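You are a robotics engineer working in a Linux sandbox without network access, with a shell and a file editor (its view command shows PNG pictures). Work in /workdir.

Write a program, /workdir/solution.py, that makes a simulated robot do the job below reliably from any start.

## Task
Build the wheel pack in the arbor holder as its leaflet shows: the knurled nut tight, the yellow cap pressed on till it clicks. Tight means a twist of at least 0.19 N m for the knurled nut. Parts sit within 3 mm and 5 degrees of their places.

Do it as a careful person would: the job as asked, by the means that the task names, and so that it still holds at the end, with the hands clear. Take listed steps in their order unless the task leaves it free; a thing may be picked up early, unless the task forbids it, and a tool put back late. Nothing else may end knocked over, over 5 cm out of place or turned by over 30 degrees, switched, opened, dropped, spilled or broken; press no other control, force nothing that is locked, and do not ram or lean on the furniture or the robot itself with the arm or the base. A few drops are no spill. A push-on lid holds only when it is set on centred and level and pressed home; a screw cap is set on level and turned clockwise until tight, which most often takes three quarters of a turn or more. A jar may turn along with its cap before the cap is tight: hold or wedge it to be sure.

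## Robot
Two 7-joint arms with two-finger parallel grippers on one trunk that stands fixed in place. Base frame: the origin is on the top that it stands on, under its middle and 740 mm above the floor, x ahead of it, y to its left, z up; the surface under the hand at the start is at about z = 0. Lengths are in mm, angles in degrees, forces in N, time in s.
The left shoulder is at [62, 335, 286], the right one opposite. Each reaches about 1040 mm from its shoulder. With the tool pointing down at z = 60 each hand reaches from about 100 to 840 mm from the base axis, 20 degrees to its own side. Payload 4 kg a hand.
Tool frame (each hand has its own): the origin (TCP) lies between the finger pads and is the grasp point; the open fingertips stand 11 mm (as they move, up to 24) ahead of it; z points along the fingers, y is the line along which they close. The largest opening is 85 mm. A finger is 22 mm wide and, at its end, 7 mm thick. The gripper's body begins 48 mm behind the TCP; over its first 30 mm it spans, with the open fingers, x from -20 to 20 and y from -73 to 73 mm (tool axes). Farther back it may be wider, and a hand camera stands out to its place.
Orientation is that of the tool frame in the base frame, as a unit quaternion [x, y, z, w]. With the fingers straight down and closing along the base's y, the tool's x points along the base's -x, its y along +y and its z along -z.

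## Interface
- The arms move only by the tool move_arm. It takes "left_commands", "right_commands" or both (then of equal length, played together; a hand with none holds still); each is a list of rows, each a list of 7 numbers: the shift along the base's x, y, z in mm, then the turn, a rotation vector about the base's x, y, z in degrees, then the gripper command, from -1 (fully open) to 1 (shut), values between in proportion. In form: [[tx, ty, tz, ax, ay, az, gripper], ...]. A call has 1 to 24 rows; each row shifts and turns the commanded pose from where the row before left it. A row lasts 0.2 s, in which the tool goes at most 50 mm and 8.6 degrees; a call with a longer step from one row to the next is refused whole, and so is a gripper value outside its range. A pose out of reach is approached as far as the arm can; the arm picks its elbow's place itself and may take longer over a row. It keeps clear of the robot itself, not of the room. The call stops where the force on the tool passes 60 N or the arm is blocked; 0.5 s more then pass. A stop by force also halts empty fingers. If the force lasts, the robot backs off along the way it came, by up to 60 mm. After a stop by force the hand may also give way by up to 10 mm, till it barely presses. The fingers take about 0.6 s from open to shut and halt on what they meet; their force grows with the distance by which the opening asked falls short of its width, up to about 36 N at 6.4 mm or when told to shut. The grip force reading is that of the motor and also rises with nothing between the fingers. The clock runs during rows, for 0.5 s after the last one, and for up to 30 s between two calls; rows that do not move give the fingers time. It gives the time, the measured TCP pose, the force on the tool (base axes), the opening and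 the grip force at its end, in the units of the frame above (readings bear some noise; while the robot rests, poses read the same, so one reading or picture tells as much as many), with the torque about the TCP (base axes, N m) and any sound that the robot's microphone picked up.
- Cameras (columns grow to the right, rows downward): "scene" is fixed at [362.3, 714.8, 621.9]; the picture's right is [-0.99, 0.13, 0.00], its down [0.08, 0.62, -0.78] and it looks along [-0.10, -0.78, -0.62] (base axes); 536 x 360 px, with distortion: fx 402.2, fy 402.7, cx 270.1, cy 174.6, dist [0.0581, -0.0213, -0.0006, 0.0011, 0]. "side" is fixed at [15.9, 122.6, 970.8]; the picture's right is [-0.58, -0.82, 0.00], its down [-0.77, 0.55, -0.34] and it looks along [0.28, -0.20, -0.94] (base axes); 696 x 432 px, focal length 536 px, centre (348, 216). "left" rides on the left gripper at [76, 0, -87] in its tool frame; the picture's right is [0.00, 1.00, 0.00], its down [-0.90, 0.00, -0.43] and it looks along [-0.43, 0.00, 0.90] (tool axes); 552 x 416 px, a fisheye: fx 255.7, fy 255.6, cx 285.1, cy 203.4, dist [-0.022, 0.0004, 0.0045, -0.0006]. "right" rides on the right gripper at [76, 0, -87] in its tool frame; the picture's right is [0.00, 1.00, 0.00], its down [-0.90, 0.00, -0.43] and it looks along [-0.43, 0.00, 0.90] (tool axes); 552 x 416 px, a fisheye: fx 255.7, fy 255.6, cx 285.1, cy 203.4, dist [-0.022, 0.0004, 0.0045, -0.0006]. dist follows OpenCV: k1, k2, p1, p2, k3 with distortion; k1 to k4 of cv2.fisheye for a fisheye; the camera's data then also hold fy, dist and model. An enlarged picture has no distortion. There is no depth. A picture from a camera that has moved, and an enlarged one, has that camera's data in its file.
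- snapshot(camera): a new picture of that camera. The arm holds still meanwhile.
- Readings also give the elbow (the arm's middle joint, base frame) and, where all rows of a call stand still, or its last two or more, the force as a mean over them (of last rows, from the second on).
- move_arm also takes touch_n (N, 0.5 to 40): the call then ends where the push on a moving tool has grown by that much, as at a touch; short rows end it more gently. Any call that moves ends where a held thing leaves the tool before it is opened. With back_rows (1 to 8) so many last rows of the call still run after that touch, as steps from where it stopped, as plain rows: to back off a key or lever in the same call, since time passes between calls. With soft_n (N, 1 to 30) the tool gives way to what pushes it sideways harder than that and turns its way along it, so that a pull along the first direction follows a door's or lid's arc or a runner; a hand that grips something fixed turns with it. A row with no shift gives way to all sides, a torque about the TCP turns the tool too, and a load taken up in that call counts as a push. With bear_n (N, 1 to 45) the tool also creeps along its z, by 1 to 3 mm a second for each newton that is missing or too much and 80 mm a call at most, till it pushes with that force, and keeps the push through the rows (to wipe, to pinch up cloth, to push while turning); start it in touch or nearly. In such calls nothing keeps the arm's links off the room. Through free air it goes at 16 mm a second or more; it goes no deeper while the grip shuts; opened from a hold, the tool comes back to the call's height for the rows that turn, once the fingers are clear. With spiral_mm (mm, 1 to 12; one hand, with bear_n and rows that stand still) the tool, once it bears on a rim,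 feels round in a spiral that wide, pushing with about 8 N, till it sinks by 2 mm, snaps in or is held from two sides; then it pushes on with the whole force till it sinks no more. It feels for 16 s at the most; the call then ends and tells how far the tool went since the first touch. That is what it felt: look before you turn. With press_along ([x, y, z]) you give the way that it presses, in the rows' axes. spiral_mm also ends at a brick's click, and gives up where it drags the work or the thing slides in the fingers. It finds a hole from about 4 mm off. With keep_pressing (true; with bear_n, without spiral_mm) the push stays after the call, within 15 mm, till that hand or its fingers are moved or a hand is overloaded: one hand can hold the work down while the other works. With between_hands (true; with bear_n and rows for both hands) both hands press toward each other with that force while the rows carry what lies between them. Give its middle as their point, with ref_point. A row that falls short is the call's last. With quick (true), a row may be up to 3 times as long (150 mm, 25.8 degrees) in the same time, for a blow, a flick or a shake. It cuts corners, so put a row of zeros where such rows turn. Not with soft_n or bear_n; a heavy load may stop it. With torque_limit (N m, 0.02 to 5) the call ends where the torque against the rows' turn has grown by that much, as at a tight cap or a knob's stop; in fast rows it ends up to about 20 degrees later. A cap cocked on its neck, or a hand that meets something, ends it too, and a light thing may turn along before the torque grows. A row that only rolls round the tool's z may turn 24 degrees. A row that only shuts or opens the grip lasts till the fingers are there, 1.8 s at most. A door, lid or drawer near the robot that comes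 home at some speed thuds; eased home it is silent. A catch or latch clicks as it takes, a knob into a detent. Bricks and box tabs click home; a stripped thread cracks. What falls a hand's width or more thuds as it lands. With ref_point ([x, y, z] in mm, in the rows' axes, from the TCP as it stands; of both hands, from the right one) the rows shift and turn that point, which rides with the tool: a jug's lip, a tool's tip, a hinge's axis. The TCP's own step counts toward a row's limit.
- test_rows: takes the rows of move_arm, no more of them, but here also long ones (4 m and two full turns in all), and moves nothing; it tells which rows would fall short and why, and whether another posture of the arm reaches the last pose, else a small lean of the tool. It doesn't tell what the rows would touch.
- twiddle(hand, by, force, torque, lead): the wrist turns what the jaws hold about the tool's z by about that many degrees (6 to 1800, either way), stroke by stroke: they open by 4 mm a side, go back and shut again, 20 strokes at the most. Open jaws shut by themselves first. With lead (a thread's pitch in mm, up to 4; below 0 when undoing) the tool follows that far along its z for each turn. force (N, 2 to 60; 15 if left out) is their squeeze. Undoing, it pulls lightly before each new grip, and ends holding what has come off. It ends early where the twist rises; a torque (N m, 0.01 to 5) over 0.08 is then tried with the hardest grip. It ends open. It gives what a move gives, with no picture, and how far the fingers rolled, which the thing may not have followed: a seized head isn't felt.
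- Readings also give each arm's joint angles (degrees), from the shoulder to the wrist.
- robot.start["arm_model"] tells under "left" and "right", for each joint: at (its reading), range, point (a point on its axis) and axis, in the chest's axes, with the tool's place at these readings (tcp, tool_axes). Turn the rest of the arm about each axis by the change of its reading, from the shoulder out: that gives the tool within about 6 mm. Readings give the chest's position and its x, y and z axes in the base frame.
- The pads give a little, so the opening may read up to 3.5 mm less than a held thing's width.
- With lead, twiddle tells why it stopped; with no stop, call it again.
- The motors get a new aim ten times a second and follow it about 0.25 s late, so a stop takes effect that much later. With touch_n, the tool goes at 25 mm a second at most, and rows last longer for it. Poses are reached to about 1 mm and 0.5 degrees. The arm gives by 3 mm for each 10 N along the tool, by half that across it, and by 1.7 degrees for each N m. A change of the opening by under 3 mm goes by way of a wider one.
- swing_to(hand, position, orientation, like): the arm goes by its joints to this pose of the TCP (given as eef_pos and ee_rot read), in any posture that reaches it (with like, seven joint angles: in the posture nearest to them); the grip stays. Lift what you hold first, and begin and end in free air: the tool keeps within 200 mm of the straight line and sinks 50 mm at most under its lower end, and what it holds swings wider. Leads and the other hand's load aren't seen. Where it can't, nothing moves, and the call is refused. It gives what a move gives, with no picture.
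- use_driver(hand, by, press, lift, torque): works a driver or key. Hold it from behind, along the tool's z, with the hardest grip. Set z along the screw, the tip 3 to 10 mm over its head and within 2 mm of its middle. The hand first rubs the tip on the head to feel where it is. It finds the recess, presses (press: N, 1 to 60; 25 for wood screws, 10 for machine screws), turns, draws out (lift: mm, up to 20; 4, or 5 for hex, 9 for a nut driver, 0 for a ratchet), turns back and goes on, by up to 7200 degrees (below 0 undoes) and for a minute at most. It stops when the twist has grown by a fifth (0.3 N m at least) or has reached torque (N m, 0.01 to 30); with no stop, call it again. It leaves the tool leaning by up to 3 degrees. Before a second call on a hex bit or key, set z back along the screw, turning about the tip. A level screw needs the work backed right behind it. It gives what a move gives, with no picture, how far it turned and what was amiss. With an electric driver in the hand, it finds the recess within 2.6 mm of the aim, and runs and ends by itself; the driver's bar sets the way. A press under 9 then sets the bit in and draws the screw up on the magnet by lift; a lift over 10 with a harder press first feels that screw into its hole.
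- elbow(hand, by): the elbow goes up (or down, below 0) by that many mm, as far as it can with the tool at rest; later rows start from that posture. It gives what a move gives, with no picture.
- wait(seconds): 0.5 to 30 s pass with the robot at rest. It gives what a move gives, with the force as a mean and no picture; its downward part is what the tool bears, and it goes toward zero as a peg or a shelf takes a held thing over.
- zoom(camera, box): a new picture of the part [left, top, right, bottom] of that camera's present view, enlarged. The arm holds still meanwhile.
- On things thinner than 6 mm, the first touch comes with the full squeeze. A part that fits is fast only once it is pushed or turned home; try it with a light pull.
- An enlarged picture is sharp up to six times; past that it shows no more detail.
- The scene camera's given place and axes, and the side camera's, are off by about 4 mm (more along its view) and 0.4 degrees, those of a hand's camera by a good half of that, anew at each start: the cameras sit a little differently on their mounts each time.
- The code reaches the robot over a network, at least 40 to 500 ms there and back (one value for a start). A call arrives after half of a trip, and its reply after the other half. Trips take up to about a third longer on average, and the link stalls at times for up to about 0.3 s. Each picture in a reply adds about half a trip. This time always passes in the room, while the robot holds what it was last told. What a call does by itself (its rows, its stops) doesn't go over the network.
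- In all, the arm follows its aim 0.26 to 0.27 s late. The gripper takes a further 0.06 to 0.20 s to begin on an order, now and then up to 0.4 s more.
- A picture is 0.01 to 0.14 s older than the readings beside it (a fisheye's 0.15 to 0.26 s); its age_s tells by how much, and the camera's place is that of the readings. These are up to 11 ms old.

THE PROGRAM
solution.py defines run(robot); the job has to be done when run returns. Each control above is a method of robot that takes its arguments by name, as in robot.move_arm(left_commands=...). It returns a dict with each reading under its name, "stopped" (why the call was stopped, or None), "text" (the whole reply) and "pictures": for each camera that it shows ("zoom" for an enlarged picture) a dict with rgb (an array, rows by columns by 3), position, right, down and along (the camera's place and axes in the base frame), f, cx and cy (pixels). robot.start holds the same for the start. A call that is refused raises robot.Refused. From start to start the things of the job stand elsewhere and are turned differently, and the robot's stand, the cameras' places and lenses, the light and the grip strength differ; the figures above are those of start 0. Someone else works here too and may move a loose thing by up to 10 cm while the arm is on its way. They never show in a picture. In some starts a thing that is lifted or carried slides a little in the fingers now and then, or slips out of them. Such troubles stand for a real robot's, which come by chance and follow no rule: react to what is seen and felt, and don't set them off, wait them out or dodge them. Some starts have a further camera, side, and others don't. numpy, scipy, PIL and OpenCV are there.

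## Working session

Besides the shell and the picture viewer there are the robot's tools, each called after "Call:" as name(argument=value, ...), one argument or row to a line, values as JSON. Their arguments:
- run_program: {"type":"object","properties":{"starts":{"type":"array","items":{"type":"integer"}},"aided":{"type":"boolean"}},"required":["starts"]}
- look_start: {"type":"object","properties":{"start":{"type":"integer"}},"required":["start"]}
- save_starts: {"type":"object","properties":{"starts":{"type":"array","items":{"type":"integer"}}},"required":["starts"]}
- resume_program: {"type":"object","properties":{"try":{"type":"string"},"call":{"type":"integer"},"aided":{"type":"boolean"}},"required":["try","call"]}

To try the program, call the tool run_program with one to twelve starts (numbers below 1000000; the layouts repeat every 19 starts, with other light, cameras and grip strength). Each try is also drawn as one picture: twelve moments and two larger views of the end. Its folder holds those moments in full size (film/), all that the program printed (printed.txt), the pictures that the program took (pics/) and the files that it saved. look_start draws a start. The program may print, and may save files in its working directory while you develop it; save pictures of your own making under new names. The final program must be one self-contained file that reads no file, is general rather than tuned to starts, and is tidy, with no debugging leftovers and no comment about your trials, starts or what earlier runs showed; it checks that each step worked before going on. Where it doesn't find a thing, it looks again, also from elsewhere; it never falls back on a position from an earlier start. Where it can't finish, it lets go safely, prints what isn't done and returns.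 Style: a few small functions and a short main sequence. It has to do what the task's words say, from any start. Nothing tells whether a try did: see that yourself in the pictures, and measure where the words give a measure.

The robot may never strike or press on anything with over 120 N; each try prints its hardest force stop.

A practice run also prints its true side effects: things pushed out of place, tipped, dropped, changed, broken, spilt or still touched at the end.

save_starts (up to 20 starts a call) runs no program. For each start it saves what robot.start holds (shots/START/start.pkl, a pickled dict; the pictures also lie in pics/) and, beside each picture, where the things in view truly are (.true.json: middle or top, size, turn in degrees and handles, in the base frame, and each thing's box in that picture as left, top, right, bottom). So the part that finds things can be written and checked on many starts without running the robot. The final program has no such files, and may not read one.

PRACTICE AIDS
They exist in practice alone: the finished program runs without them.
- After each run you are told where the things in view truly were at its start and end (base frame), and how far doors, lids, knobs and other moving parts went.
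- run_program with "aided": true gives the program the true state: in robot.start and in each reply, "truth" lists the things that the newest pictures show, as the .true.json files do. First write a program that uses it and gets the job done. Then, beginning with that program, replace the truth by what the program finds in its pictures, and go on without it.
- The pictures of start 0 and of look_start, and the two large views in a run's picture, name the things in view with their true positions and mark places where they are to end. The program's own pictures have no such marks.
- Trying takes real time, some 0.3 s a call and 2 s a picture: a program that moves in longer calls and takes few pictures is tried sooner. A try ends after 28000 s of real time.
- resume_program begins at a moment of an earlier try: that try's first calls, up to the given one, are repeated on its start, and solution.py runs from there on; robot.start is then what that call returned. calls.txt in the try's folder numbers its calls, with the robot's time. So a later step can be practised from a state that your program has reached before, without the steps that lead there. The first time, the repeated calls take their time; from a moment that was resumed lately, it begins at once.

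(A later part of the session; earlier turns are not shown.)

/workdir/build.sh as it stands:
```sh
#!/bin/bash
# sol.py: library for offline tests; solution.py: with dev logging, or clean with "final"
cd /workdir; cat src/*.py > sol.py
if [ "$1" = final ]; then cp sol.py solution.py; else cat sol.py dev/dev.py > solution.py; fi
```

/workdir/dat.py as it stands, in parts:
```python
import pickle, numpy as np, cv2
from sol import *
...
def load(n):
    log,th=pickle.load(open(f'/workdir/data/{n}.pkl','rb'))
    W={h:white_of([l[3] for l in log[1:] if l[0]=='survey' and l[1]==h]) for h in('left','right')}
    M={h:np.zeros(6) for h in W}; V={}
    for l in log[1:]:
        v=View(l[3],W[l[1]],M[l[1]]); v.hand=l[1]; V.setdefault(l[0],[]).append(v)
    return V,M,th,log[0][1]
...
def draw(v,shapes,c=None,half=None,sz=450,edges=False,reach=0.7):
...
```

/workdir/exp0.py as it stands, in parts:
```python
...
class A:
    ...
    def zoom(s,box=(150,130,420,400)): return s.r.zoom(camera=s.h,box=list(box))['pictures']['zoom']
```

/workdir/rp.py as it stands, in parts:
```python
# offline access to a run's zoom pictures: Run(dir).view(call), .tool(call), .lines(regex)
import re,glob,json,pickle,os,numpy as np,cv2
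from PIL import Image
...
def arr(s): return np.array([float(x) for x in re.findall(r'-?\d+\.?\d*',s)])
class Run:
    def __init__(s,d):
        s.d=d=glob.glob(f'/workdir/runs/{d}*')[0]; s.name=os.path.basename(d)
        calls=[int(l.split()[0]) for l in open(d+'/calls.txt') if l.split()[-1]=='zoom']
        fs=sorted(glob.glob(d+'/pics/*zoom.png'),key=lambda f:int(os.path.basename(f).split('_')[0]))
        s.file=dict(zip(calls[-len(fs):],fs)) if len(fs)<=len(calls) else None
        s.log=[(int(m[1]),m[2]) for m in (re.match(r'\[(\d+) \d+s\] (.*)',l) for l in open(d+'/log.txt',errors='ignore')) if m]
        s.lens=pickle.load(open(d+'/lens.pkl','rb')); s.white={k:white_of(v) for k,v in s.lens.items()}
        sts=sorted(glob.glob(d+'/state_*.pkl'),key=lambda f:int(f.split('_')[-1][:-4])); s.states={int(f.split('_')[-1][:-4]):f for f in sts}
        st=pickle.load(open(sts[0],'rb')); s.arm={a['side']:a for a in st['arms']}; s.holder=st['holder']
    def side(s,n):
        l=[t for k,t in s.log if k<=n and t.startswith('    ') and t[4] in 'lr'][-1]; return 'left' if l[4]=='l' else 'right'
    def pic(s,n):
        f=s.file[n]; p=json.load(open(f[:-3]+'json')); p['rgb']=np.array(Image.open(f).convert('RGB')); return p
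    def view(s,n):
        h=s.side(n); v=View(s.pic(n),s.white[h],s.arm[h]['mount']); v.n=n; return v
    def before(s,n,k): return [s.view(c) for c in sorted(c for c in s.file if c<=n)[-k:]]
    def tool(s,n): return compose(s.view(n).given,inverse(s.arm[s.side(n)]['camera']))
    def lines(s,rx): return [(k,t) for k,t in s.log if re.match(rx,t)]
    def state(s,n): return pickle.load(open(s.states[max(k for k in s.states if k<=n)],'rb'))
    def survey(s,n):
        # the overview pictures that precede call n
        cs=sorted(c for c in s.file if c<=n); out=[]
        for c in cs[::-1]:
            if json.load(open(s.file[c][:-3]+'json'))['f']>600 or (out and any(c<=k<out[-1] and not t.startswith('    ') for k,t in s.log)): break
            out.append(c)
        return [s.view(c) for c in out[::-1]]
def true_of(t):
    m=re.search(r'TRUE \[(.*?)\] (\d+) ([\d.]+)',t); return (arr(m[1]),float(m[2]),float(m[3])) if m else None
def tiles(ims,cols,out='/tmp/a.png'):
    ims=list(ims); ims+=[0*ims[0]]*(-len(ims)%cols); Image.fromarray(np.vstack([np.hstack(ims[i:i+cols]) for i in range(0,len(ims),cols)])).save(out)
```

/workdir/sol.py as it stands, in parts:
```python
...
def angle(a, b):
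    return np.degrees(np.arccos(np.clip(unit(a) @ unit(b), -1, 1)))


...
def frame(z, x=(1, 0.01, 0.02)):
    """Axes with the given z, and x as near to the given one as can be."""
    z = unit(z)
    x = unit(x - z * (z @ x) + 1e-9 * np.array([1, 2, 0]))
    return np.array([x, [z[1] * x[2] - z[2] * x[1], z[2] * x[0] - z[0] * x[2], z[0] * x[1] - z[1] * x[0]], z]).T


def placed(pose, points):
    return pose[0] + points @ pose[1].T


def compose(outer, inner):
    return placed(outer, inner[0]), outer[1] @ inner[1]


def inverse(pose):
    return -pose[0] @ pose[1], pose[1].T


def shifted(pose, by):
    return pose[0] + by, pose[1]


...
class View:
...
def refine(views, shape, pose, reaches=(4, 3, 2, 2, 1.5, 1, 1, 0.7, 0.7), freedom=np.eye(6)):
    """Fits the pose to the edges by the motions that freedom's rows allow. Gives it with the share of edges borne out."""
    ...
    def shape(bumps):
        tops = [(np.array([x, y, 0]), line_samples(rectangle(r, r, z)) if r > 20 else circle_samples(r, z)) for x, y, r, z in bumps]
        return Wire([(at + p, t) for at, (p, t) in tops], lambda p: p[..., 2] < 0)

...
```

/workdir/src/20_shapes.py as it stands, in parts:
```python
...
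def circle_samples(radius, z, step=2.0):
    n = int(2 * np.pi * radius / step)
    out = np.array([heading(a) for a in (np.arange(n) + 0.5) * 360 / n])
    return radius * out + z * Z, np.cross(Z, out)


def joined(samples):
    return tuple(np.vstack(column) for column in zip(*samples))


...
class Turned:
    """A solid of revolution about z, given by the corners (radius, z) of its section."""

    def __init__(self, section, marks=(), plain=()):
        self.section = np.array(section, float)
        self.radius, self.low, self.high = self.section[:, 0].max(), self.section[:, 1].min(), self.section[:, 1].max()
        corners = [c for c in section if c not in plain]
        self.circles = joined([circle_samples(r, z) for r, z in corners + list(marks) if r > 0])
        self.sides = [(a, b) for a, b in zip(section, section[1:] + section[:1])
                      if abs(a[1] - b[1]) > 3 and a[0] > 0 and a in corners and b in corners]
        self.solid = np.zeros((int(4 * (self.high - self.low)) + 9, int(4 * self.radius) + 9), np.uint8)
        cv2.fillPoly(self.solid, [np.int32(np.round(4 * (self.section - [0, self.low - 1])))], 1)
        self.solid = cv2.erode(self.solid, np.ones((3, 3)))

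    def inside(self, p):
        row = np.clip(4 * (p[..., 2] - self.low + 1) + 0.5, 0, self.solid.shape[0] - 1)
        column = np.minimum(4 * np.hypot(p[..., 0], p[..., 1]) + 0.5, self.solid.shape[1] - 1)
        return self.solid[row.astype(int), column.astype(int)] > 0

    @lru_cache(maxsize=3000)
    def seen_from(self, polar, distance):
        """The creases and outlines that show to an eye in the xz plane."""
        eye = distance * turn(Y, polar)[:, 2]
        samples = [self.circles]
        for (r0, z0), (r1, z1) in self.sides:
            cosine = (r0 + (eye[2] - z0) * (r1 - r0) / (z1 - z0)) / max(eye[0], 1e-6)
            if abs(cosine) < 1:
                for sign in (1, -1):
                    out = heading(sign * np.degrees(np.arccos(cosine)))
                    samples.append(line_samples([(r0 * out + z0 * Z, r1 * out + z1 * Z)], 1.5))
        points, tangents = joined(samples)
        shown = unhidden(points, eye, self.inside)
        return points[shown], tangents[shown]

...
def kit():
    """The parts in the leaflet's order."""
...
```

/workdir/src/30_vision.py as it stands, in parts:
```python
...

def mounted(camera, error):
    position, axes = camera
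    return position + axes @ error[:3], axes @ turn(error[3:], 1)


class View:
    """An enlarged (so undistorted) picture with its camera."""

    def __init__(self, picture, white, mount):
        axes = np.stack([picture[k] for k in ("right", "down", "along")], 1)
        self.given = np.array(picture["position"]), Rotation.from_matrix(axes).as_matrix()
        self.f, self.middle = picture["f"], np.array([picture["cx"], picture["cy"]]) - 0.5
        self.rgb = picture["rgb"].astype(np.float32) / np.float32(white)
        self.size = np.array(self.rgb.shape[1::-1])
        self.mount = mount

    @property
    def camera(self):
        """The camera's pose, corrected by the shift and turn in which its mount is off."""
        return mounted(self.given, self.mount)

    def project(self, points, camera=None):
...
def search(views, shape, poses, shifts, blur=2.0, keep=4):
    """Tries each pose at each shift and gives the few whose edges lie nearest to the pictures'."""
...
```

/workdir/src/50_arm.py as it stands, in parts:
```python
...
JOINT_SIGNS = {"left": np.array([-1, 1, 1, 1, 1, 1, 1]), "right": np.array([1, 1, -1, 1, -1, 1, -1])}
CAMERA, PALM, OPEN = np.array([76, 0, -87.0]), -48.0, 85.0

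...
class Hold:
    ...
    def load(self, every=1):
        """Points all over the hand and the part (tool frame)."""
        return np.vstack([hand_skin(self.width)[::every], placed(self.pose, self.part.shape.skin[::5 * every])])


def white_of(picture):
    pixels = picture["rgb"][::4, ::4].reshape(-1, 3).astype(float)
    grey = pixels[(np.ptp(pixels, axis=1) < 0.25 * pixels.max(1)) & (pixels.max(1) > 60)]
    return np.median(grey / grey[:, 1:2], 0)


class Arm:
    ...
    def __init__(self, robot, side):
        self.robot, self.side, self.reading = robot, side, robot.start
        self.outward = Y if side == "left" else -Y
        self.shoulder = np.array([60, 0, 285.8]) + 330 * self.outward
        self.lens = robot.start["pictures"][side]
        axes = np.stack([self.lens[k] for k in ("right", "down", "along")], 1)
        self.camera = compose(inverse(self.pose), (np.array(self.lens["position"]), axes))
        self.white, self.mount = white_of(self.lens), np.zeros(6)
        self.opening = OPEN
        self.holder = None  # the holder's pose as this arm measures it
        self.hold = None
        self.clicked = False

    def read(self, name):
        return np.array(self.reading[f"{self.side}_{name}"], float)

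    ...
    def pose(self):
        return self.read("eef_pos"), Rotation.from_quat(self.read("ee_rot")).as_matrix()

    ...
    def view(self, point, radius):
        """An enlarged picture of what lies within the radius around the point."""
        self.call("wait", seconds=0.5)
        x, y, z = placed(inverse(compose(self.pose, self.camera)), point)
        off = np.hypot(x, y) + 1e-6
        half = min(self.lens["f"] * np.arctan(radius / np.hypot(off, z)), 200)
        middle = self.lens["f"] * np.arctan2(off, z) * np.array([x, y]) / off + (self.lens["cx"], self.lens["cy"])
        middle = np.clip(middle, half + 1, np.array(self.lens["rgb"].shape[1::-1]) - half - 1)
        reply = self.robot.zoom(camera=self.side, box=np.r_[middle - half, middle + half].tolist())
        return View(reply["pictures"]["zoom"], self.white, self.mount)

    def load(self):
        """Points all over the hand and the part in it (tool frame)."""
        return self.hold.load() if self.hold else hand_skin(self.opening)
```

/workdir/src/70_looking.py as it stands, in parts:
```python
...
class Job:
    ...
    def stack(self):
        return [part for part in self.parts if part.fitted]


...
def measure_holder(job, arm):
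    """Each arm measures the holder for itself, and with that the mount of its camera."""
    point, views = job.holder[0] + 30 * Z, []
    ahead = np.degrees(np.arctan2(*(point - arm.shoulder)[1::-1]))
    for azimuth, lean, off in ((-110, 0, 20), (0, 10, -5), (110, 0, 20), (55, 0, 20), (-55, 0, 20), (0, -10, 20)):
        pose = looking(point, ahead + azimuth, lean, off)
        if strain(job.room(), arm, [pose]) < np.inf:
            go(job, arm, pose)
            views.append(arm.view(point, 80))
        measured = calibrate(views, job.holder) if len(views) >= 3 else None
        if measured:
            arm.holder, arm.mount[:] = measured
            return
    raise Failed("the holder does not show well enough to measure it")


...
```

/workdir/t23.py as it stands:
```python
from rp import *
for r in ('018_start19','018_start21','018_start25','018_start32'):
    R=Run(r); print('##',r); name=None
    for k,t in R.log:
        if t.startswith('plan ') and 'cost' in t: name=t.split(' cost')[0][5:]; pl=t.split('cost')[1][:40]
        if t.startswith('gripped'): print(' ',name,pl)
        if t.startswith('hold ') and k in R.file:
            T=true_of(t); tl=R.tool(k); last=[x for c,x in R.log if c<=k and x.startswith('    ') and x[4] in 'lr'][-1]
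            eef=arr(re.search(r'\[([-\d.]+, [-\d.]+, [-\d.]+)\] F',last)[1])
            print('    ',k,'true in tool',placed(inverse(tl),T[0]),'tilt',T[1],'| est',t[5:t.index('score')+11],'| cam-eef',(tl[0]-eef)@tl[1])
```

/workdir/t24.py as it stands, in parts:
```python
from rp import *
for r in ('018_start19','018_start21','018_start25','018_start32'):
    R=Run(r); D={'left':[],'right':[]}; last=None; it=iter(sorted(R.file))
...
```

View /tmp/a.png

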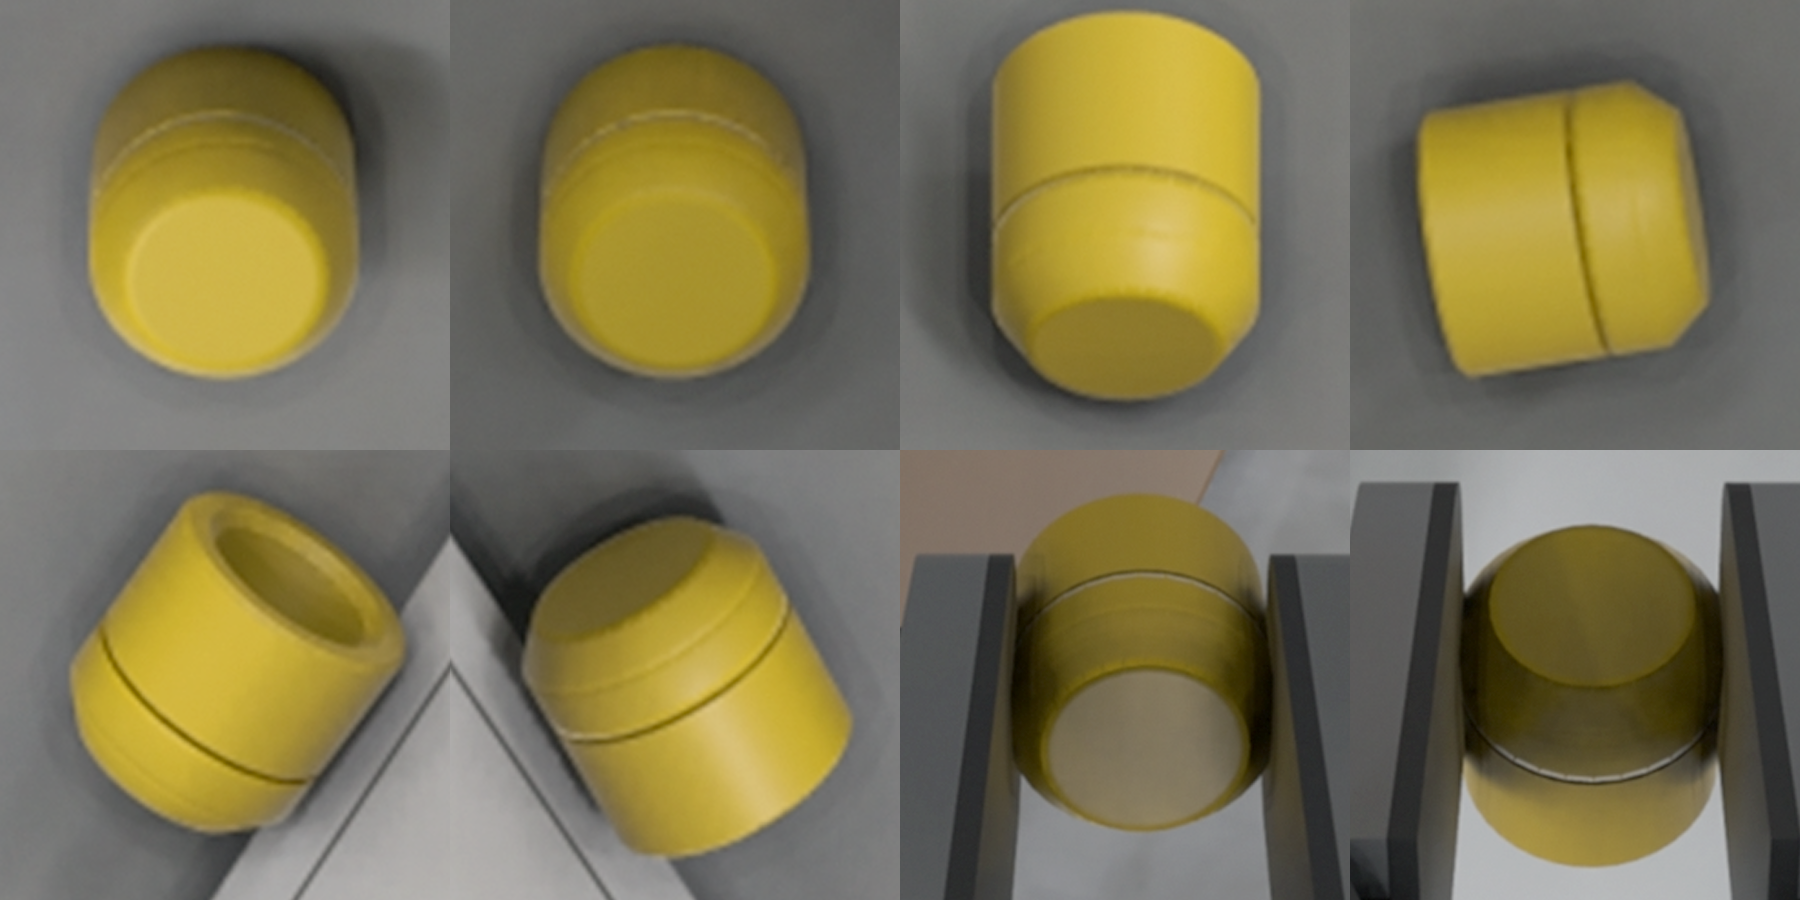

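```bash
cd /workdir; sed -n '1,400p' runs/018_start21/log.txt | grep -a -v '\] find' | awk '/===== fit arbor/{c++} c>=1' | cut -c1-215 | sed -n '1,125p' | grep -av ' swing '
```

```text
[89 168s] ===== fit arbor real 217s mem 547
[89 168s] plan arbor left cost 0.8 lean 15 tcp [ -2.    3.5 114.9] open 31.8 z [-23. -12. -97.] x [-85. -46.  25.] 2.9s
[90 199s]     l move_ 3x[0. 0. 0. 0. 0. 0.]  [400.2, 485.9, 299.6] F [0.1, -0.1, -0.7] M [-0.02, -0.01, -0.01] w 85.3   
[96 210s] inspect arbor 0.56 [309.9 240.5 103.6] tilt 0.1 yaw 22.3 TRUE [309.0, 239.0, 104.0] 0 21.0
[96 210s] plan arbor left cost 0.8 lean 15 tcp [ -4.   -0.  114.9] open 31.8 z [-10.  24. -97.] x [-37.  89.  26.] 2.0s
[97 214s]     l move_ 3x[0. 0. 0. 0. 0. 0.]  [268.1, 168.8, 287.1] F [0.6, 0.0, -0.1] M [0.0, 0.0, 0.01] w 31.6   
[100 230s]     l move_ 3x[  0.5  -0.1 -61.5   0.1  -0.2   0.1]  [316.1, 227.5, 201.4] F [-0.4, 0.1, -0.2] M [0.02, 0.02, 0.0] w 31.6   
[103 234s]     l move_ 7x[ -2.9   3.1 -14.6   0.1   0.2   0.2]  [312.6, 230.8, 186.9] F [-0.1, 0.2, 0.6] M [-0.01, -0.02, -0.01] w 31.6   
[104 236s]     l move_ 6x[ -0.7   3.  -12.8   0.1   0.3  -0.2]  [312.4, 233.1, 173.8] F [0.5, -0.9, -0.5] M [-0.01, 0.0, -0.01] w 31.6   
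[105 238s]     l move_ 5x[ -1.7   3.6 -11.3  -0.   -0.3  -0.3]  [311.3, 236.3, 162.5] F [-0.5, 0.7, 0.2] M [0.02, -0.01, -0.02] w 31.6   
[106 239s]     l move_ 3x[0. 0. 0. 0. 0. 0.]  [311.3, 236.2, 162.5] F [-0.6, 0.7, -0.1] M [-0.02, -0.03, 0.0] w 19.7   
[106 239s] gripped hover score 0.65 shift [-0.7 -0.2  0. ]
[107 241s]     l move_ 6x[ 0.  0. 20.  0.  0.  0.]  [310.8, 236.3, 182.6] F [-0.3, -0.5, -5.9] M [-0.03, -0.01, 0.04] w 19.7   
[108 244s]     l move_ 8x[  0.    0.  118.3   0.    0.    0. ]  [311.9, 237.1, 301.4] F [0.7, 0.0, -5.6] M [-0.02, 0.01, -0.01] w 19.7   
[110 245s] hold [-27.7   0.8 114.8] axis [ 27.   -0.1 -96.3] score 0.62 change 4.0 [311.  241.3 238.6] tilt 0.3 yaw 22.4 TRUE [310.0, 240.0, 240.0] 0 18.0
[111 246s]     l move_ 1x[0.  0.  3.4 0.  0.  0. ]  [310.9, 236.5, 304.3] F [0.2, 0.5, -5.7] M [-0.04, 0.02, -0.04] w 19.7   
[114 263s]     l move_ 3x[ -0.1  -0.2 -87.6   0.1   0.2  -0.3]  [365.7, -4.6, 216.2] F [0.1, 0.0, -5.8] M [0.07, 0.03, -0.02] w 19.7   
[116 264s] hold [-22.4  -0.  130.5] axis [ 12.1  -0.  -99.3] score 0.51 change 19.0 [365.4  -9.7 140.1] tilt 8.6 yaw 89.6 TRUE [365.0, -14.0, 156.0] 8 85.0
[117 266s]     l move_ 7x[  0.    0.  102.6   0.    0.    0. ]  [365.6, -5.0, 319.3] F [-0.7, 0.1, -6.4] M [0.08, -0.01, -0.01] w 19.7   
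[120 282s]     l move_ 3x[  0.1   0.2 -87.5  -0.   -0.2  -0.1]  [366.8, -0.6, 230.3] F [-0.1, 1.1, -6.2] M [0.0, 0.03, -0.03] w 19.7   
[122 284s] hold [-19.9  -0.  138.9] axis [ 19.8   0.3 -98. ] score 0.43 change 9.7 [366.9   0.8 146.2] tilt 4.4 yaw 0.1 TRUE [367.0, 0.0, 170.0] 0 85.0
[123 286s]     l move_ 7x[ 0.   0.  96.6  0.   0.   0. ]  [365.6, -2.0, 327.0] F [-0.4, 0.0, -5.7] M [0.03, 0.02, 0.01] w 19.7   
[126 302s]     l move_ 3x[  0.1   0.5 -88.1   0.1  -0.2  -0. ]  [366.4, -0.3, 238.2] F [-0.1, -0.8, -6.6] M [0.04, -0.01, 0.04] w 19.7   
[128 304s] hold [-19.3  -0.2 132.1] axis [  9.1   0.  -99.6] score 0.41 change 9.0 [366.2  -1.7 160.9] tilt 6.3 yaw 0.1 TRUE [366.0, -6.0, 178.0] 4 85.0
[129 306s]     l move_ 6x[ 0.   0.  81.8  0.   0.   0. ]  [366.7, -0.5, 319.9] F [0.3, 0.8, -6.6] M [0.07, -0.01, -0.03] w 19.7   
[132 322s]     l move_ 3x[ -0.2  -0.1 -87.6   0.2  -0.    0.1]  [366.5, -0.5, 231.2] F [-1.3, 0.5, -6.1] M [0.01, 0.01, 0.0] w 19.7   
[134 323s] hold [-15.3  -0.  121. ] axis [ 12.8  -0.  -99.2] score 0.48 change 12.7 [366.6  -2.6 165.6] tilt 1.9 yaw 0.2 TRUE [367.0, -2.0, 170.0] 1 85.0
[134 323s] bring_over FAILED the arbor keeps sliding in the fingers
[134 323s] insert FAILED the arbor keeps sliding in the fingers
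[134 323s] fit FAILED the arbor keeps sliding in the fingers
[134 323s] free_hand arbor
[135 326s]     l move_ 6x[ 0.   0.  76.8  0.   0.   0. ]  [364.7, -1.7, 309.5] F [0.0, 0.3, -6.1] M [0.0, 0.0, 0.02] w 19.7   
[137 339s]     l move_ 5x[  -0.3    0.4 -137.8   -0.1   -0.2   -0.1]  [215.5, -97.0, 170.1] F [0.1, 0.2, -5.1] M [0.02, 0.04, -0.01] w 19.7   
[138 342s]     l move_ 9x[  0.3  -0.8 -12.2  -0.1  -0.1   0.3]  [215.5, -98.0, 156.4] F [0.6, 0.4, -6.0] M [0.03, 0.01, 0.05] w 19.7   
[139 343s]     l move_ 2x[0.3 0.2 1.5 0.  0.1 0. ]  [215.4, -98.1, 159.1] F [-0.5, 0.3, -6.1] M [0.0, 0.03, -0.02] w 19.7   
[140 344s]     l move_ 1x[ 0.4  0.3 -1.2  0.1  0.2  0. ]  [215.6, -97.0, 157.7] F [-0.5, 0.3, -5.7] M [0.04, -0.01, 0.01] w 19.7   
[141 346s]     l move_ 3x[0. 0. 0. 0. 0. 0.]  [215.9, -97.4, 157.3] F [-0.9, -0.3, 0.0] M [-0.03, -0.04, 0.01] w 31.9   
[142 348s]     l move_ 8x[  0.    0.  105.7   0.    0.    0. ]  [216.8, -97.7, 263.5] F [0.1, -0.3, -0.3] M [-0.02, 0.0, 0.03] w 31.9   
[142 348s] ===== fit arbor real 387s mem 547
[142 348s] plan arbor left cost 0.0 lean -0 tcp [  0.   -0.  115.4] open 31.8 z [   0.   -0. -100.] x [ 87. -50.   0.] 1.7s
[143 352s]     l move_ 3x[0. 0. 0. 0. 0. 0.]  [216.7, -97.8, 263.4] F [0.1, -0.5, -0.8] M [0.04, 0.01, 0.01] w 85.0   
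[150 371s] inspect arbor 0.56 [217.3 -97.9  91.7] tilt 0.1 yaw 23.1 TRUE [217.0, -99.0, 92.0] 0 24.0
[150 371s] plan arbor left cost 0.0 lean -0 tcp [  0.    0.  115.4] open 31.8 z [   0.    0. -100.] x [92. 39.  0.] 1.7s
[151 375s]     l move_ 3x[0. 0. 0. 0. 0. 0.]  [231.1, -8.4, 287.4] F [0.0, 0.0, 0.2] M [-0.04, -0.01, 0.0] w 31.6   
[153 382s]     l move_ 3x[  0.4   0.8 -71.5   0.1   0.1   0.2]  [217.1, -96.5, 191.6] F [0.2, 0.5, -0.6] M [0.01, 0.0, -0.03] w 31.6   
[154 383s]     l move_ 1x[-0.  -1.5 -0.5  0.  -0.  -0.1]  [217.1, -98.5, 191.7] F [0.5, 0.2, 0.9] M [0.0, -0.03, 0.02] w 31.6   
[157 386s]     l move_ 6x[  0.4   1.  -14.9   0.1  -0.    0. ]  [218.1, -97.5, 176.0] F [0.8, -0.1, 1.2] M [0.02, -0.01, 0.02] w 31.6   
[158 388s]     l move_ 6x[ -0.8   0.1 -12.9  -0.4   0.1  -0.1]  [217.1, -97.1, 162.5] F [-0.9, -0.3, -0.3] M [-0.01, -0.01, 0.03] w 31.6   
[159 390s]     l move_ 5x[  0.2  -0.3 -11.4   0.1  -0.    0. ]  [217.0, -97.6, 150.6] F [1.0, 0.2, 0.0] M [0.01, -0.01, 0.01] w 31.6   
[160 392s]     l move_ 3x[0. 0. 0. 0. 0. 0.]  [217.1, -97.8, 150.8] F [-0.1, -1.3, 0.6] M [0.01, 0.0, -0.03] w 19.7   
[160 392s] gripped hover score 0.61 shift [0.1 0.5 0. ]
[161 394s]     l move_ 6x[ 0.  0. 20.  0.  0.  0.]  [216.7, -97.7, 171.6] F [1.0, 0.6, -6.6] M [-0.04, -0.02, -0.03] w 19.7   
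[162 396s]     l move_ 9x[  0.    0.  129.6   0.    0.    0. ]  [217.7, -98.0, 300.8] F [0.2, -0.6, -6.2] M [-0.02, -0.03, 0.03] w 19.7   
[164 398s] hold [ -0.3  -1.  118.9] axis [  -2.    -0.2 -100. ] score 0.50 change 4.8 [216.  -97.5 237.4] tilt 1.2 yaw 23.1 TRUE [217.0, -98.0, 239.0] 0 28.0
[165 399s]     l move_ 1x[0.  0.  4.8 0.  0.  0. ]  [216.7, -97.8, 305.4] F [-0.3, -0.6, -5.6] M [-0.01, -0.02, 0.02] w 19.7   
[167 407s]     l move_ 3x[ -0.1   0.2 -87.8  -0.2   0.2   0. ]  [368.0, -9.1, 216.5] F [-0.9, 0.8, -6.6] M [-0.01, -0.02, 0.03] w 19.7   
[169 408s] hold [  0.2  -1.2 117.6] axis [  -0.7   -0.  -100. ] score 0.62 change 2.1 [366.6  -7.8 155. ] tilt 0.8 yaw 0.0 TRUE [366.0, -9.0, 156.0] 1 5.0
[169 408s] over; place [365.9  -8.9  58. ]
[170 410s]     l move_ 2x[-1.5 -0.9 -7.  -0.1 -0.7  0. ]  [366.7, -10.1, 209.8] F [-0.4, 0.1, -6.6] M [-0.01, -0.01, 0.01] w 19.7   
[171 411s]     l move_ 4x[  0.   0. -12.   0.   0.   0.]  [367.2, -10.3, 202.7] F [0.1, 0.0, -5.3] M [0.02, -0.08, -0.02] w 19.7  STOP stopped in row 4 (left hand): the force on the tool changed by as much as was as
[172 413s]     l move_ 4x[  0.   0. -12.   0.   0.   0.]  [367.3, -10.3, 202.7] F [-0.1, 0.7, -5.8] M [0.05, -0.03, -0.03] w 19.7  STOP stopped in row 3 (left hand): the force on the tool changed by as much as was a
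[173 414s]     l move_ 4x[  0.   0. -12.   0.   0.   0.]  [367.4, -10.3, 202.7] F [0.7, -0.2, -5.2] M [-0.02, -0.02, -0.03] w 19.7  STOP stopped in row 3 (left hand): the force on the tool changed by as much as was 
[173 414s] slid, short 27.1
[174 431s]     l move_ 1x[0. 0. 0. 0. 0. 0.] {'bear_n': 8, 'spiral_mm': 4, 'press_along': [0, 0, -1]} [365.3, -10.3, 203.2] F [-0.1, 1.8, 3.5] M [0.13, -0.05, -0.02] w 19.3   ['the left tool went since the first tou
[175 433s]     l move_ 4x[  0.   0. -12.   0.   0.   0.]  [364.9, -10.1, 203.1] F [0.3, 0.7, -3.6] M [-0.02, -0.01, -0.03] w 19.3  STOP stopped in row 3 (left hand): the force on the tool changed by as much as was a
[176 434s]     l move_ 4x[  0.   0. -12.   0.   0.   0.]  [365.3, -10.0, 203.1] F [0.1, 0.3, -5.8] M [-0.02, -0.1, 0.01] w 19.3  STOP stopped in row 3 (left hand): the force on the tool changed by as much as was ask
[176 434s] slid, short 27.5
[177 436s]     l move_ 7x[  0.    0.  100.5   0.    0.    0. ]  [365.7, -10.1, 303.8] F [1.0, 0.1, -6.8] M [-0.01, -0.02, 0.0] w 19.3   
[178 437s]     l move_ 1x[0. 0. 0. 0. 0. 0.]  [365.8, -10.2, 303.3] F [-0.2, -0.5, -6.2] M [-0.02, -0.01, -0.01] w 19.3   
[179 442s] bring_over FAILED the left arm was stopped on its way (stopped (left hand): the held thing left the tool; the commanded pose is now the measured one)
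[179 442s] insert FAILED the left arm was stopped on its way (stopped (left hand): the held thing left the tool; the commanded pose is now the measured one)
[179 442s] fit FAILED the left arm was stopped on its way (stopped (left hand): the held thing left the tool; the commanded pose is now the measured one)
[179 442s] free_hand arbor
[180 444s]     l move_ 1x[0. 0. 0. 0. 0. 0.]  [364.8, -9.5, 303.5] F [-0.3, -0.1, 0.2] M [0.0, -0.01, 0.03] w 0.2   
[181 445s]     l move_ 3x[0. 0. 0. 0. 0. 0.]  [364.8, -9.5, 303.5] F [0.3, 0.4, -0.5] M [0.03, -0.01, 0.04] w 31.9   
[182 446s]     l move_ 1x[0. 0. 0. 0. 0. 0.]  [364.8, -9.5, 303.6] F [-0.3, -0.7, -0.1] M [0.04, -0.01, 0.0] w 31.9   
[182 446s] ===== fit arbor real 475s mem 547
[183 448s]     l move_ 3x[0. 0. 0. 0. 0. 0.]  [364.8, -9.5, 303.5] F [0.1, 0.0, 0.3] M [0.0, -0.01, 0.0] w 85.0   
[190 468s] seat False 0.03 0.03 [ 1.2 -0.2 -1.7] [367.1  -9.1 112.3] tilt 0.0 yaw 0.1 TRUE [365.0, -10.0, 242.0] 0 10.0
```

```bash
cd /workdir; cp -r src /tmp/src_018
python3 - <<'E'
import re
p='src/30_vision.py'; s=open(p).read()
s=s.replace('''    def __init__(self, picture, white, mount):
        axes = np.stack([picture[k] for k in ("right", "down", "along")], 1)
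        self.given = np.array(picture["position"]), Rotation.from_matrix(axes).as_matrix()
        self.f, self.middle = picture["f"], np.array([picture["cx"], picture["cy"]]) - 0.5
        self.rgb = picture["rgb"].astype(np.float32) / np.float32(white)
        self.size = np.array(self.rgb.shape[1::-1])
        self.mount = mount

    @property
    def camera(self):
        """The camera's pose, corrected by the shift and turn in which its mount is off."""
        return mounted(self.given, self.mount)
''','''    def __init__(self, picture, arm):
        self.arm, self.told = arm, camera_of(picture)
        self.f, self.middle = picture["f"], np.array([picture["cx"], picture["cy"]]) - 0.5
        self.rgb = picture["rgb"].astype(np.float32) / np.float32(arm.white)
        self.size = np.array(self.rgb.shape[1::-1])

    @property
    def given(self):
        """The camera's pose as the arm's readings have it."""
        return shifted(self.told, -self.arm.offset)

    @property
    def camera(self):
        """The camera's pose, corrected by the shift and turn in which its mount is off."""
        return mounted(self.given, self.arm.mount)
''')
s=s.replace('''def mounted(camera, error):''','''def camera_of(picture):
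    axes = np.stack([picture[k] for k in ("right", "down", "along")], 1)
    return np.array(picture["position"]), Rotation.from_matrix(axes).as_matrix()


def mounted(camera, error):''')
open(p,'w').write(s)
p='src/50_arm.py'; s=open(p).read()
s=s.replace('''        axes = np.stack([self.lens[k] for k in ("right", "down", "along")], 1)
        self.camera = compose(inverse(self.pose), (np.array(self.lens["position"]), axes))
        self.white, self.mount = white_of(self.lens), np.zeros(6)
''','''        self.camera = CAMERA, self.pose[1].T @ camera_of(self.lens)[1]
        self.white, self.mount = white_of(self.lens), np.zeros(6)
        self.offset, self.pictures = 0 * Z, 0  # the mean gap between the camera's told place and the readings'
''')
s=s.replace('''        reply = self.robot.zoom(camera=self.side, box=np.r_[middle - half, middle + half].tolist())
        return View(reply["pictures"]["zoom"], self.white, self.mount)
''','''        view = View(self.robot.zoom(camera=self.side, box=np.r_[middle - half, middle + half].tolist())["pictures"]["zoom"], self)
        self.pictures += 1
        self.offset = self.offset + (view.given[0] - placed(self.pose, CAMERA)) / self.pictures
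        return view
''')
s=s.replace("np.array([76, 0, -87.0])","np.array([75.6, 0, -87.3])")
open(p,'w').write(s)
p='src/70_looking.py'; s=open(p).read()
s=s.replace("arm.holder, arm.mount[:] = measured","arm.holder, arm.mount = measured")
open(p,'w').write(s)
p='rp.py'; s=open(p).read()
s=s.replace('''s.holder=st['holder']
''','''s.holder=st['holder']; s.cam={}
        moves={k:t for k,t in s.log if t.startswith('    ') and t[4] in 'lr'}; ks=np.array(sorted(moves)); D={'left':[],'right':[]}
        for c in sorted(s.file)[:200]:
            t=moves[ks[ks<c].max()]; eef=arr(re.search(r'\\[([-\\d.]+, [-\\d.]+, [-\\d.]+)\\] F',t)[1]); h='left' if t[4]=='l' else 'right'
            cam=camera_of(json.load(open(s.file[c][:-3]+'json'))); D[h].append(cam[0]-eef-cam[1]@s.arm[h]['camera'][1].T@CAMERA)
        for h,a in s.arm.items(): s.cam[h]=types.SimpleNamespace(white=s.white[h],mount=a['mount'],offset=np.mean(D[h],0),camera=(CAMERA,a['camera'][1]))
''').replace("View(s.pic(n),s.white[h],s.arm[h]['mount'])","View(s.pic(n),s.cam[h])").replace("inverse(s.arm[s.side(n)]['camera'])","inverse(s.cam[s.side(n)].camera)").replace("import re,","import types,re,")
open(p,'w').write(s)
p='dat.py'; s=open(p).read()
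s=s.replace("v=View(l[3],W[l[1]],M[l[1]])","v=View(l[3],types.SimpleNamespace(white=W[l[1]],mount=M[l[1]],offset=0*Z))").replace("import pickle,","import types, pickle,")
open(p,'w').write(s)
E
./build.sh; python3 t23.py | sed -n '1,12p;30,50p' | cut -c1-140; grep -a -B6 -A1 REFUSED runs/018_start19/log.txt | cut -c1-200 | head -12
```

```text
## 018_start19
  arbor left  9.3 lean -90 tcp [ 18.6 -10.7  60. ] op
     378 true in tool [ 5.1 -0.  21.4] tilt 90.0 | est [59.3 -0.3 25.4] axis [-100.     0.3   -2. ] score 0.61  | cam-eef [0.4 0.2 0.4]
     383 true in tool [ 5.9  0.6 20.7] tilt 1.0 | est [61.5 -0.4 23.4] axis [-100.     0.1   -1.9] score 0.60  | cam-eef [-0.3 -0.1  0.9]
     388 true in tool [ 5.2  0.2 20.7] tilt 1.0 | est [61.6 -0.3 23.1] axis [-100.    -0.1   -1.7] score 0.62  | cam-eef [-0.3 -0.4  0.5]
  blue spacer left  2.7 lean 40 tcp [-9.4 -0.  18.7] open 4
     884 true in tool [-4.1 -0.  19.6] tilt 34.0 | est [-5.5  0.3 19.5] axis [ 65.5   0.2 -75.6] score 0.63  | cam-eef [ 0.  -0.1 -0.1]
     890 true in tool [-4.1  0.5 19.4] tilt 1.0 | est [-9.1 -0.4 25.7] axis [ 75.   -0.  -66.1] score 0.31  | cam-eef [ 0.5 -0.1 -0.2]
     895 true in tool [-4.3  0.3 19.4] tilt 8.0 | est [-7.7 -0.1 23.8] axis [ 71.3   0.1 -70.1] score 0.36  | cam-eef [ 0.4 -0.2 -0.2]
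     900 true in tool [-3.9 -0.  19.5] tilt 6.0 | est [-3.9 -0.4 19.8] axis [ 68.7  -0.1 -72.7] score 0.59  | cam-eef [ 0.2  0.2 -0.4]
     905 true in tool [-4.2  0.1 19.9] tilt 3.0 | est [-3.9 -0.8 20.1] axis [ 64.2  -0.  -76.7] score 0.63  | cam-eef [ 0.2 -0.3 -0.2]
  wide wheel left  2.2 lean 40 tcp [-6.5 -0.   7.7] open 7
  brass bush right  0.1 lean -0 tcp [ 0.   0.  19.6] open 4
     1304 true in tool [-1.4 -0.  20. ] tilt 0.0 | est [-0.9 -0.9 20.1] axis [   0.5    0.  -100. ] score 0.72  | cam-eef [-0.1 -0.2 -0.2]
     1309 true in tool [-1.4  0.4 19.3] tilt 0.0 | est [-1.  -1.1 20.5] axis [   0.5    0.  -100. ] score 0.69  | cam-eef [-0.1 -0.4  0.1]
  knurled nut right  0.3 lean -0 tcp [ 0.   0.  19.4] open 4
     1488 true in tool [-0.4  0.5 19.9] tilt 0.0 | est [-0.3 -0.8 19.6] axis [   2.    0. -100.] score 0.54  | cam-eef [ 0.1 -0.3  0.3]
     1493 true in tool [ 0.5  0.4 19.9] tilt 0.0 | est [ 1.  -0.9 18.9] axis [   1.     0.1 -100. ] score 0.60  | cam-eef [ 0.   0.1 -0.3]
  yellow cap left  1.3 lean -0 tcp [ 0.   0.  20.5] open 3
     1560 true in tool [ 0.9 -0.3 22.1] tilt 0.0 | est [-0.4 -0.5 21.8] axis [   2.2   -0.  -100. ] score 0.48  | cam-eef [0.2 0.3 0.5]
     1565 true in tool [ 0.2 -0.  21.7] tilt 3.0 | est [-2.5  0.  25.2] axis [  6.2   0.1 -99.8] score 0.32  | cam-eef [ 0.2 -0.  -0.4]
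     1570 true in tool [ 0.9 -0.5 21.9] tilt 5.0 | est [ 0.2 -0.7 21.6] axis [  8.2   0.  -99.7] score 0.41  | cam-eef [ 0.1  0.2 -0.3]
     1575 true in tool [ 0.4 -0.3 22.2] tilt 6.0 | est [-9.7 -0.5 33.6] axis [ 18.2  -0.1 -98.3] score 0.32  | cam-eef [-0.1 -0.1 -0.3]
     1580 true in tool [ 0.6 -0.  21.7] tilt 12.0 | est [-23.3  -1.   47.3] axis [ 65.6   0.2 -75.5] score 0.37  | cam-eef [ 0.3  0.2 -0.4]
  yellow cap left  5.4 lean 70 tcp [-20.2  -0.   12.3] ope
     1614 true in tool [-5.8  0.5 21.8] tilt 90.0 | est [-5.3 -0.4 22.2] axis [ 95.9   0.  -28.4] score 0.50  | cam-eef [-0.5 -0.4 -0.3]
     1622 true in tool [-7.1  0.1 21.1] tilt 1.0 | est [-8.2  0.2 21.8] axis [ 93.9  -0.1 -34.5] score 0.48  | cam-eef [ 0.4 -0.1  0.3]
  yellow cap left  1.4 lean 15 tcp [-4.  -0.  19.9] open 3
## 018_start21
  arbor left  0.8 lean 15 tcp [ -4.   -0.  114.9] ope
     110 true in tool [-13.2  -0.7  59.4] tilt 0.0 | est [-27.7   0.8 114.8] axis [ 27.   -0.1 -96.3] score 0.62  | cam-eef [ 0.1 -0.1  0.7]
     116 true in tool [-7.7  0.3 61.1] tilt 8.0 | est [-22.4  -0.  130.5] axis [ 12.1  -0.  -99.3] score 0.51  | cam-eef [ 0.6  0.2 -0.6]
     122 true in tool [-7.1  0.7 60.6] tilt 0.0 | est [-19.9  -0.  138.9] axis [ 19.8   0.3 -98. ] score 0.43  | cam-eef [ 0.3 -0.5 -0.7]
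[1618 3432s]     l swing   [300.4, 100.2, 330.2] F [0.1, -0.8, -0.9] M [0.01, 0.0, 0.0] w 18.8 [ 38   4  -6  98   0  78 151]  
[1619 3436s]     l swing   [325.4, 58.7, 273.0] F [-0.3, 0.3, 0.8] M [-0.01, -0.01, -0.03] w 18.8 [  1  36  -2 112 -57  90 151]  
[1620 3438s]     l move_ 2x[ -0.5   0.  -36.7   0.   -0.1   0.1]  [325.3, 58.1, 236.5] F [0.3, 0.1, 0.1] M [-0.01, 0.01, 0.0] w 18.8   
[1622 3439s] hold [-8.2  0.2 21.8] axis [ 93.9  -0.1 -34.5] score 0.48 change 3.9 [315.9  42.1 222.6] tilt 3.6 yaw 60.1 TRUE [316.0, 42.0, 224.0] 1 27.0
[1623 3441s]     l move_ 3x[ 0.   0.  36.5  0.   0.   0. ]  [324.4, 58.3, 273.4] F [0.3, -0.2, -0.7] M [0.01, 0.01, -0.01] w 18.8   
[1624 3442s]     l swing   [324.8, 58.6, 323.6] F [0.0, -0.9, -0.2] M [0.04, 0.02, 0.01] w 18.8 [ -1  30  -3 110 -57  93 144]  
[1625 3442s]     REFUSED swing_to it found no way there; nothing moved
[1625 3442s] bring_over FAILED swing_to was refused: it found no way there; nothing moved
```

```bash
cd /workdir; python3 - <<'E'
p='src/20_shapes.py'; s=open(p).read()
old=s[s.index('    """A solid of revolution about z'):s.index('        self.solid = np.zeros')]
new='''    """A solid of revolution about z, given by the corners (radius, z) of its section.

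    Marks are lines on its surface. Smooth corners show only where they form the outline, plain ones never.
    """

    def __init__(self, section, marks=(), smooth=(), plain=()):
        self.section = np.array(section, float)
        self.radius, self.low, self.high = self.section[:, 0].max(), self.section[:, 1].min(), self.section[:, 1].max()
        self.circles = joined([circle_samples(*c) for c in section + list(marks) if c[0] > 0 and c not in plain and c not in smooth])
        self.smooth = [self.section[[k - 1, k, k + 1]] for k, c in enumerate(section) if c in smooth]
        self.sides = [(a, b) for a, b in zip(section, section[1:] + section[:1])
                      if abs(a[1] - b[1]) > 2 and a[0] > 0 and a not in plain and b not in plain]
'''
s=s.replace(old,new)
s=s.replace('''        for (r0, z0), (r1, z1) in self.sides:
            cosine''','''        for corners in self.smooth:
            points, tangents = circle_samples(*corners[1])
            facing = [((eye - points) * (dz * np.cross(tangents, Z) - dr * Z)).sum(1) for dr, dz in np.diff(corners, axis=0)]
            samples.append((points[facing[0] * facing[1] < 0], tangents[facing[0] * facing[1] < 0]))
        for (r0, z0), (r1, z1) in self.sides:
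            cosine''')
open(p,'w').write(s)
E
./build.sh; cat > t27.py <<'E'
# close views of each part with a good starting pose -> data/close.pkl (list of (name, views, pose, kind))
from rp import *
out=[]; K=kit(); names=[p.name for p in K]
for r in ('018_start19','018_start21','018_start25','018_start32'):
    R=Run(r); name=None
    for k,t in R.log:
        if t.startswith('plan ') and 'cost' in t: name=' '.join(t.split(' cost')[0][5:].split()[:-1])
        if t.startswith('=====') : name=t.split(' real')[0].split(' ',2)[2]
        if t.startswith('inspect') and 'FAILED' not in t:
            nm=t[8:t.index(' 0.')]; pose=R.state(k)['parts'][names.index(nm)][0]; out.append((nm,r,k,2,pose,'inspect',true_of(t)))
        if t.startswith('seat True'):
            p=K[names.index(name)]; T=true_of(t); out.append((name,r,k,2,(T[0]-Z*56*(name=='arbor'),np.eye(3)),'seat',T))
        if t.startswith('hold '):
            h=arr(t[:t.index('score')]); T=true_of(t); tl=R.tool(k); pose=compose(tl,(h[:3],frame(h[3:6])))
            out.append((name,r,k,1,pose,'hold',T))
pickle.dump(out,open('data/close.pkl','wb'))
from collections import Counter; print(Counter((o[0],o[5]) for o in out))
E
python3 t27.py
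cat > t28.py <<'E'
# optimise a section
from rp import *
import sys
C=pickle.load(open('data/close.pkl','rb')); RR={}
def cases(name,most=14):
    out=[]
    for nm,r,k,n,pose,kind,T in C:
        if nm!=name: continue
        c=pose[0]+pose[1][:,2]*(56 if nm=='arbor' else 0)
        if np.linalg.norm(c-T[0])>3.5 or min(abs(angle(pose[1][:,2],Z)-T[1]),abs(180-angle(pose[1][:,2],Z)-T[1]))>5: continue
        R=RR[r]=RR.get(r) or Run(r); vs=R.before(k,n); out.append([vs,pose,kind,T])
    return out[:most]
def tune(name,make,x,steps=(0.4,0.2,0.1)):
    cs=cases(name); x=np.array(x,float)
    def ev(x,upd=False):
        sh=make(*map(float,x)); tot=[]
        for c in cs:
            pose,s=refine(c[0],sh,c[1],reaches=(1.5,1,.7,.5,.4) if upd else (.7,.5,.4)); tot.append(s)
            if upd: c[1]=pose
        return np.mean(tot),tot
    best,tot=ev(x,True); print(name,len(cs),'start',round(best,3),np.round(np.array(tot)*100))
    for st in steps:
        for _ in range(2):
            for i in range(len(x)):
                for d in (st,-st):
                    y=x.copy(); y[i]+=d; s=ev(y)[0]
                    if s>best+0.001: best,x=s,y; break
            best,tot=ev(x,True)
        print(np.round(x,2).tolist(),round(best,3),np.round(np.array(tot)*100),flush=True)
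    sh=make(*map(float,x)); tiles([draw(c[0][0],[(sh,c[1])],placed(c[1],(sh.low+sh.high)/2*Z),1.15*np.hypot(sh.radius,(sh.high-sh.low)/2),360,reach=.5) for c in cs[:10]],5)
    print('err',[np.round(c[1][0]+c[1][1][:,2]*(56 if name=='arbor' else 0)-c[3][0],1).tolist() for c in cs])
if __name__=='__main__':
    def cap(rt,r,zc,zs,rb,ri): return Turned([(0,9),(rt,9),(r,zc),(r,-9),(rb,-9),(ri,-8),(ri,4),(0,4)],marks=[(r,zs)],smooth=[(r,zc)])
    tune('yellow cap',cap,[6.9,9.5,6.3,1.7,7.2,6.2])
E
time python3 t28.py
```

```text
Traceback (most recent call last):
  File "/workdir/t27.py", line 14, in <module>
    h=arr(t[:t.index('score')]); T=true_of(t); tl=R.tool(k); pose=compose(tl,(h[:3],frame(h[3:6])))
                                                  ~~~~~~^^^
  File "/workdir/rp.py", line 31, in tool
    def tool(s,n): return compose(s.view(n).given,inverse(s.cam[s.side(n)].camera))
                                  ~~~~~~^^^
  File "/workdir/rp.py", line 29, in view
    h=s.side(n); v=View(s.pic(n),s.cam[h]); v.n=n; return v
                        ~~~~~^^^
  File "/workdir/rp.py", line 27, in pic
    f=s.file[n]; p=json.load(open(f[:-3]+'json')); p['rgb']=np.array(Image.open(f).convert('RGB')); return p
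      ~~~~~~^^^
KeyError: 1657
Traceback (most recent call last):
  File "/workdir/t28.py", line 4, in <module>
    C=pickle.load(open('data/close.pkl','rb')); RR={}
                  ~~~~^^^^^^^^^^^^^^^^^^^^^^^
FileNotFoundError: [Errno 2] No such file or directory: 'data/close.pkl'

real	0m0.380s
user	0m0.516s
sys	0m0.056s
```

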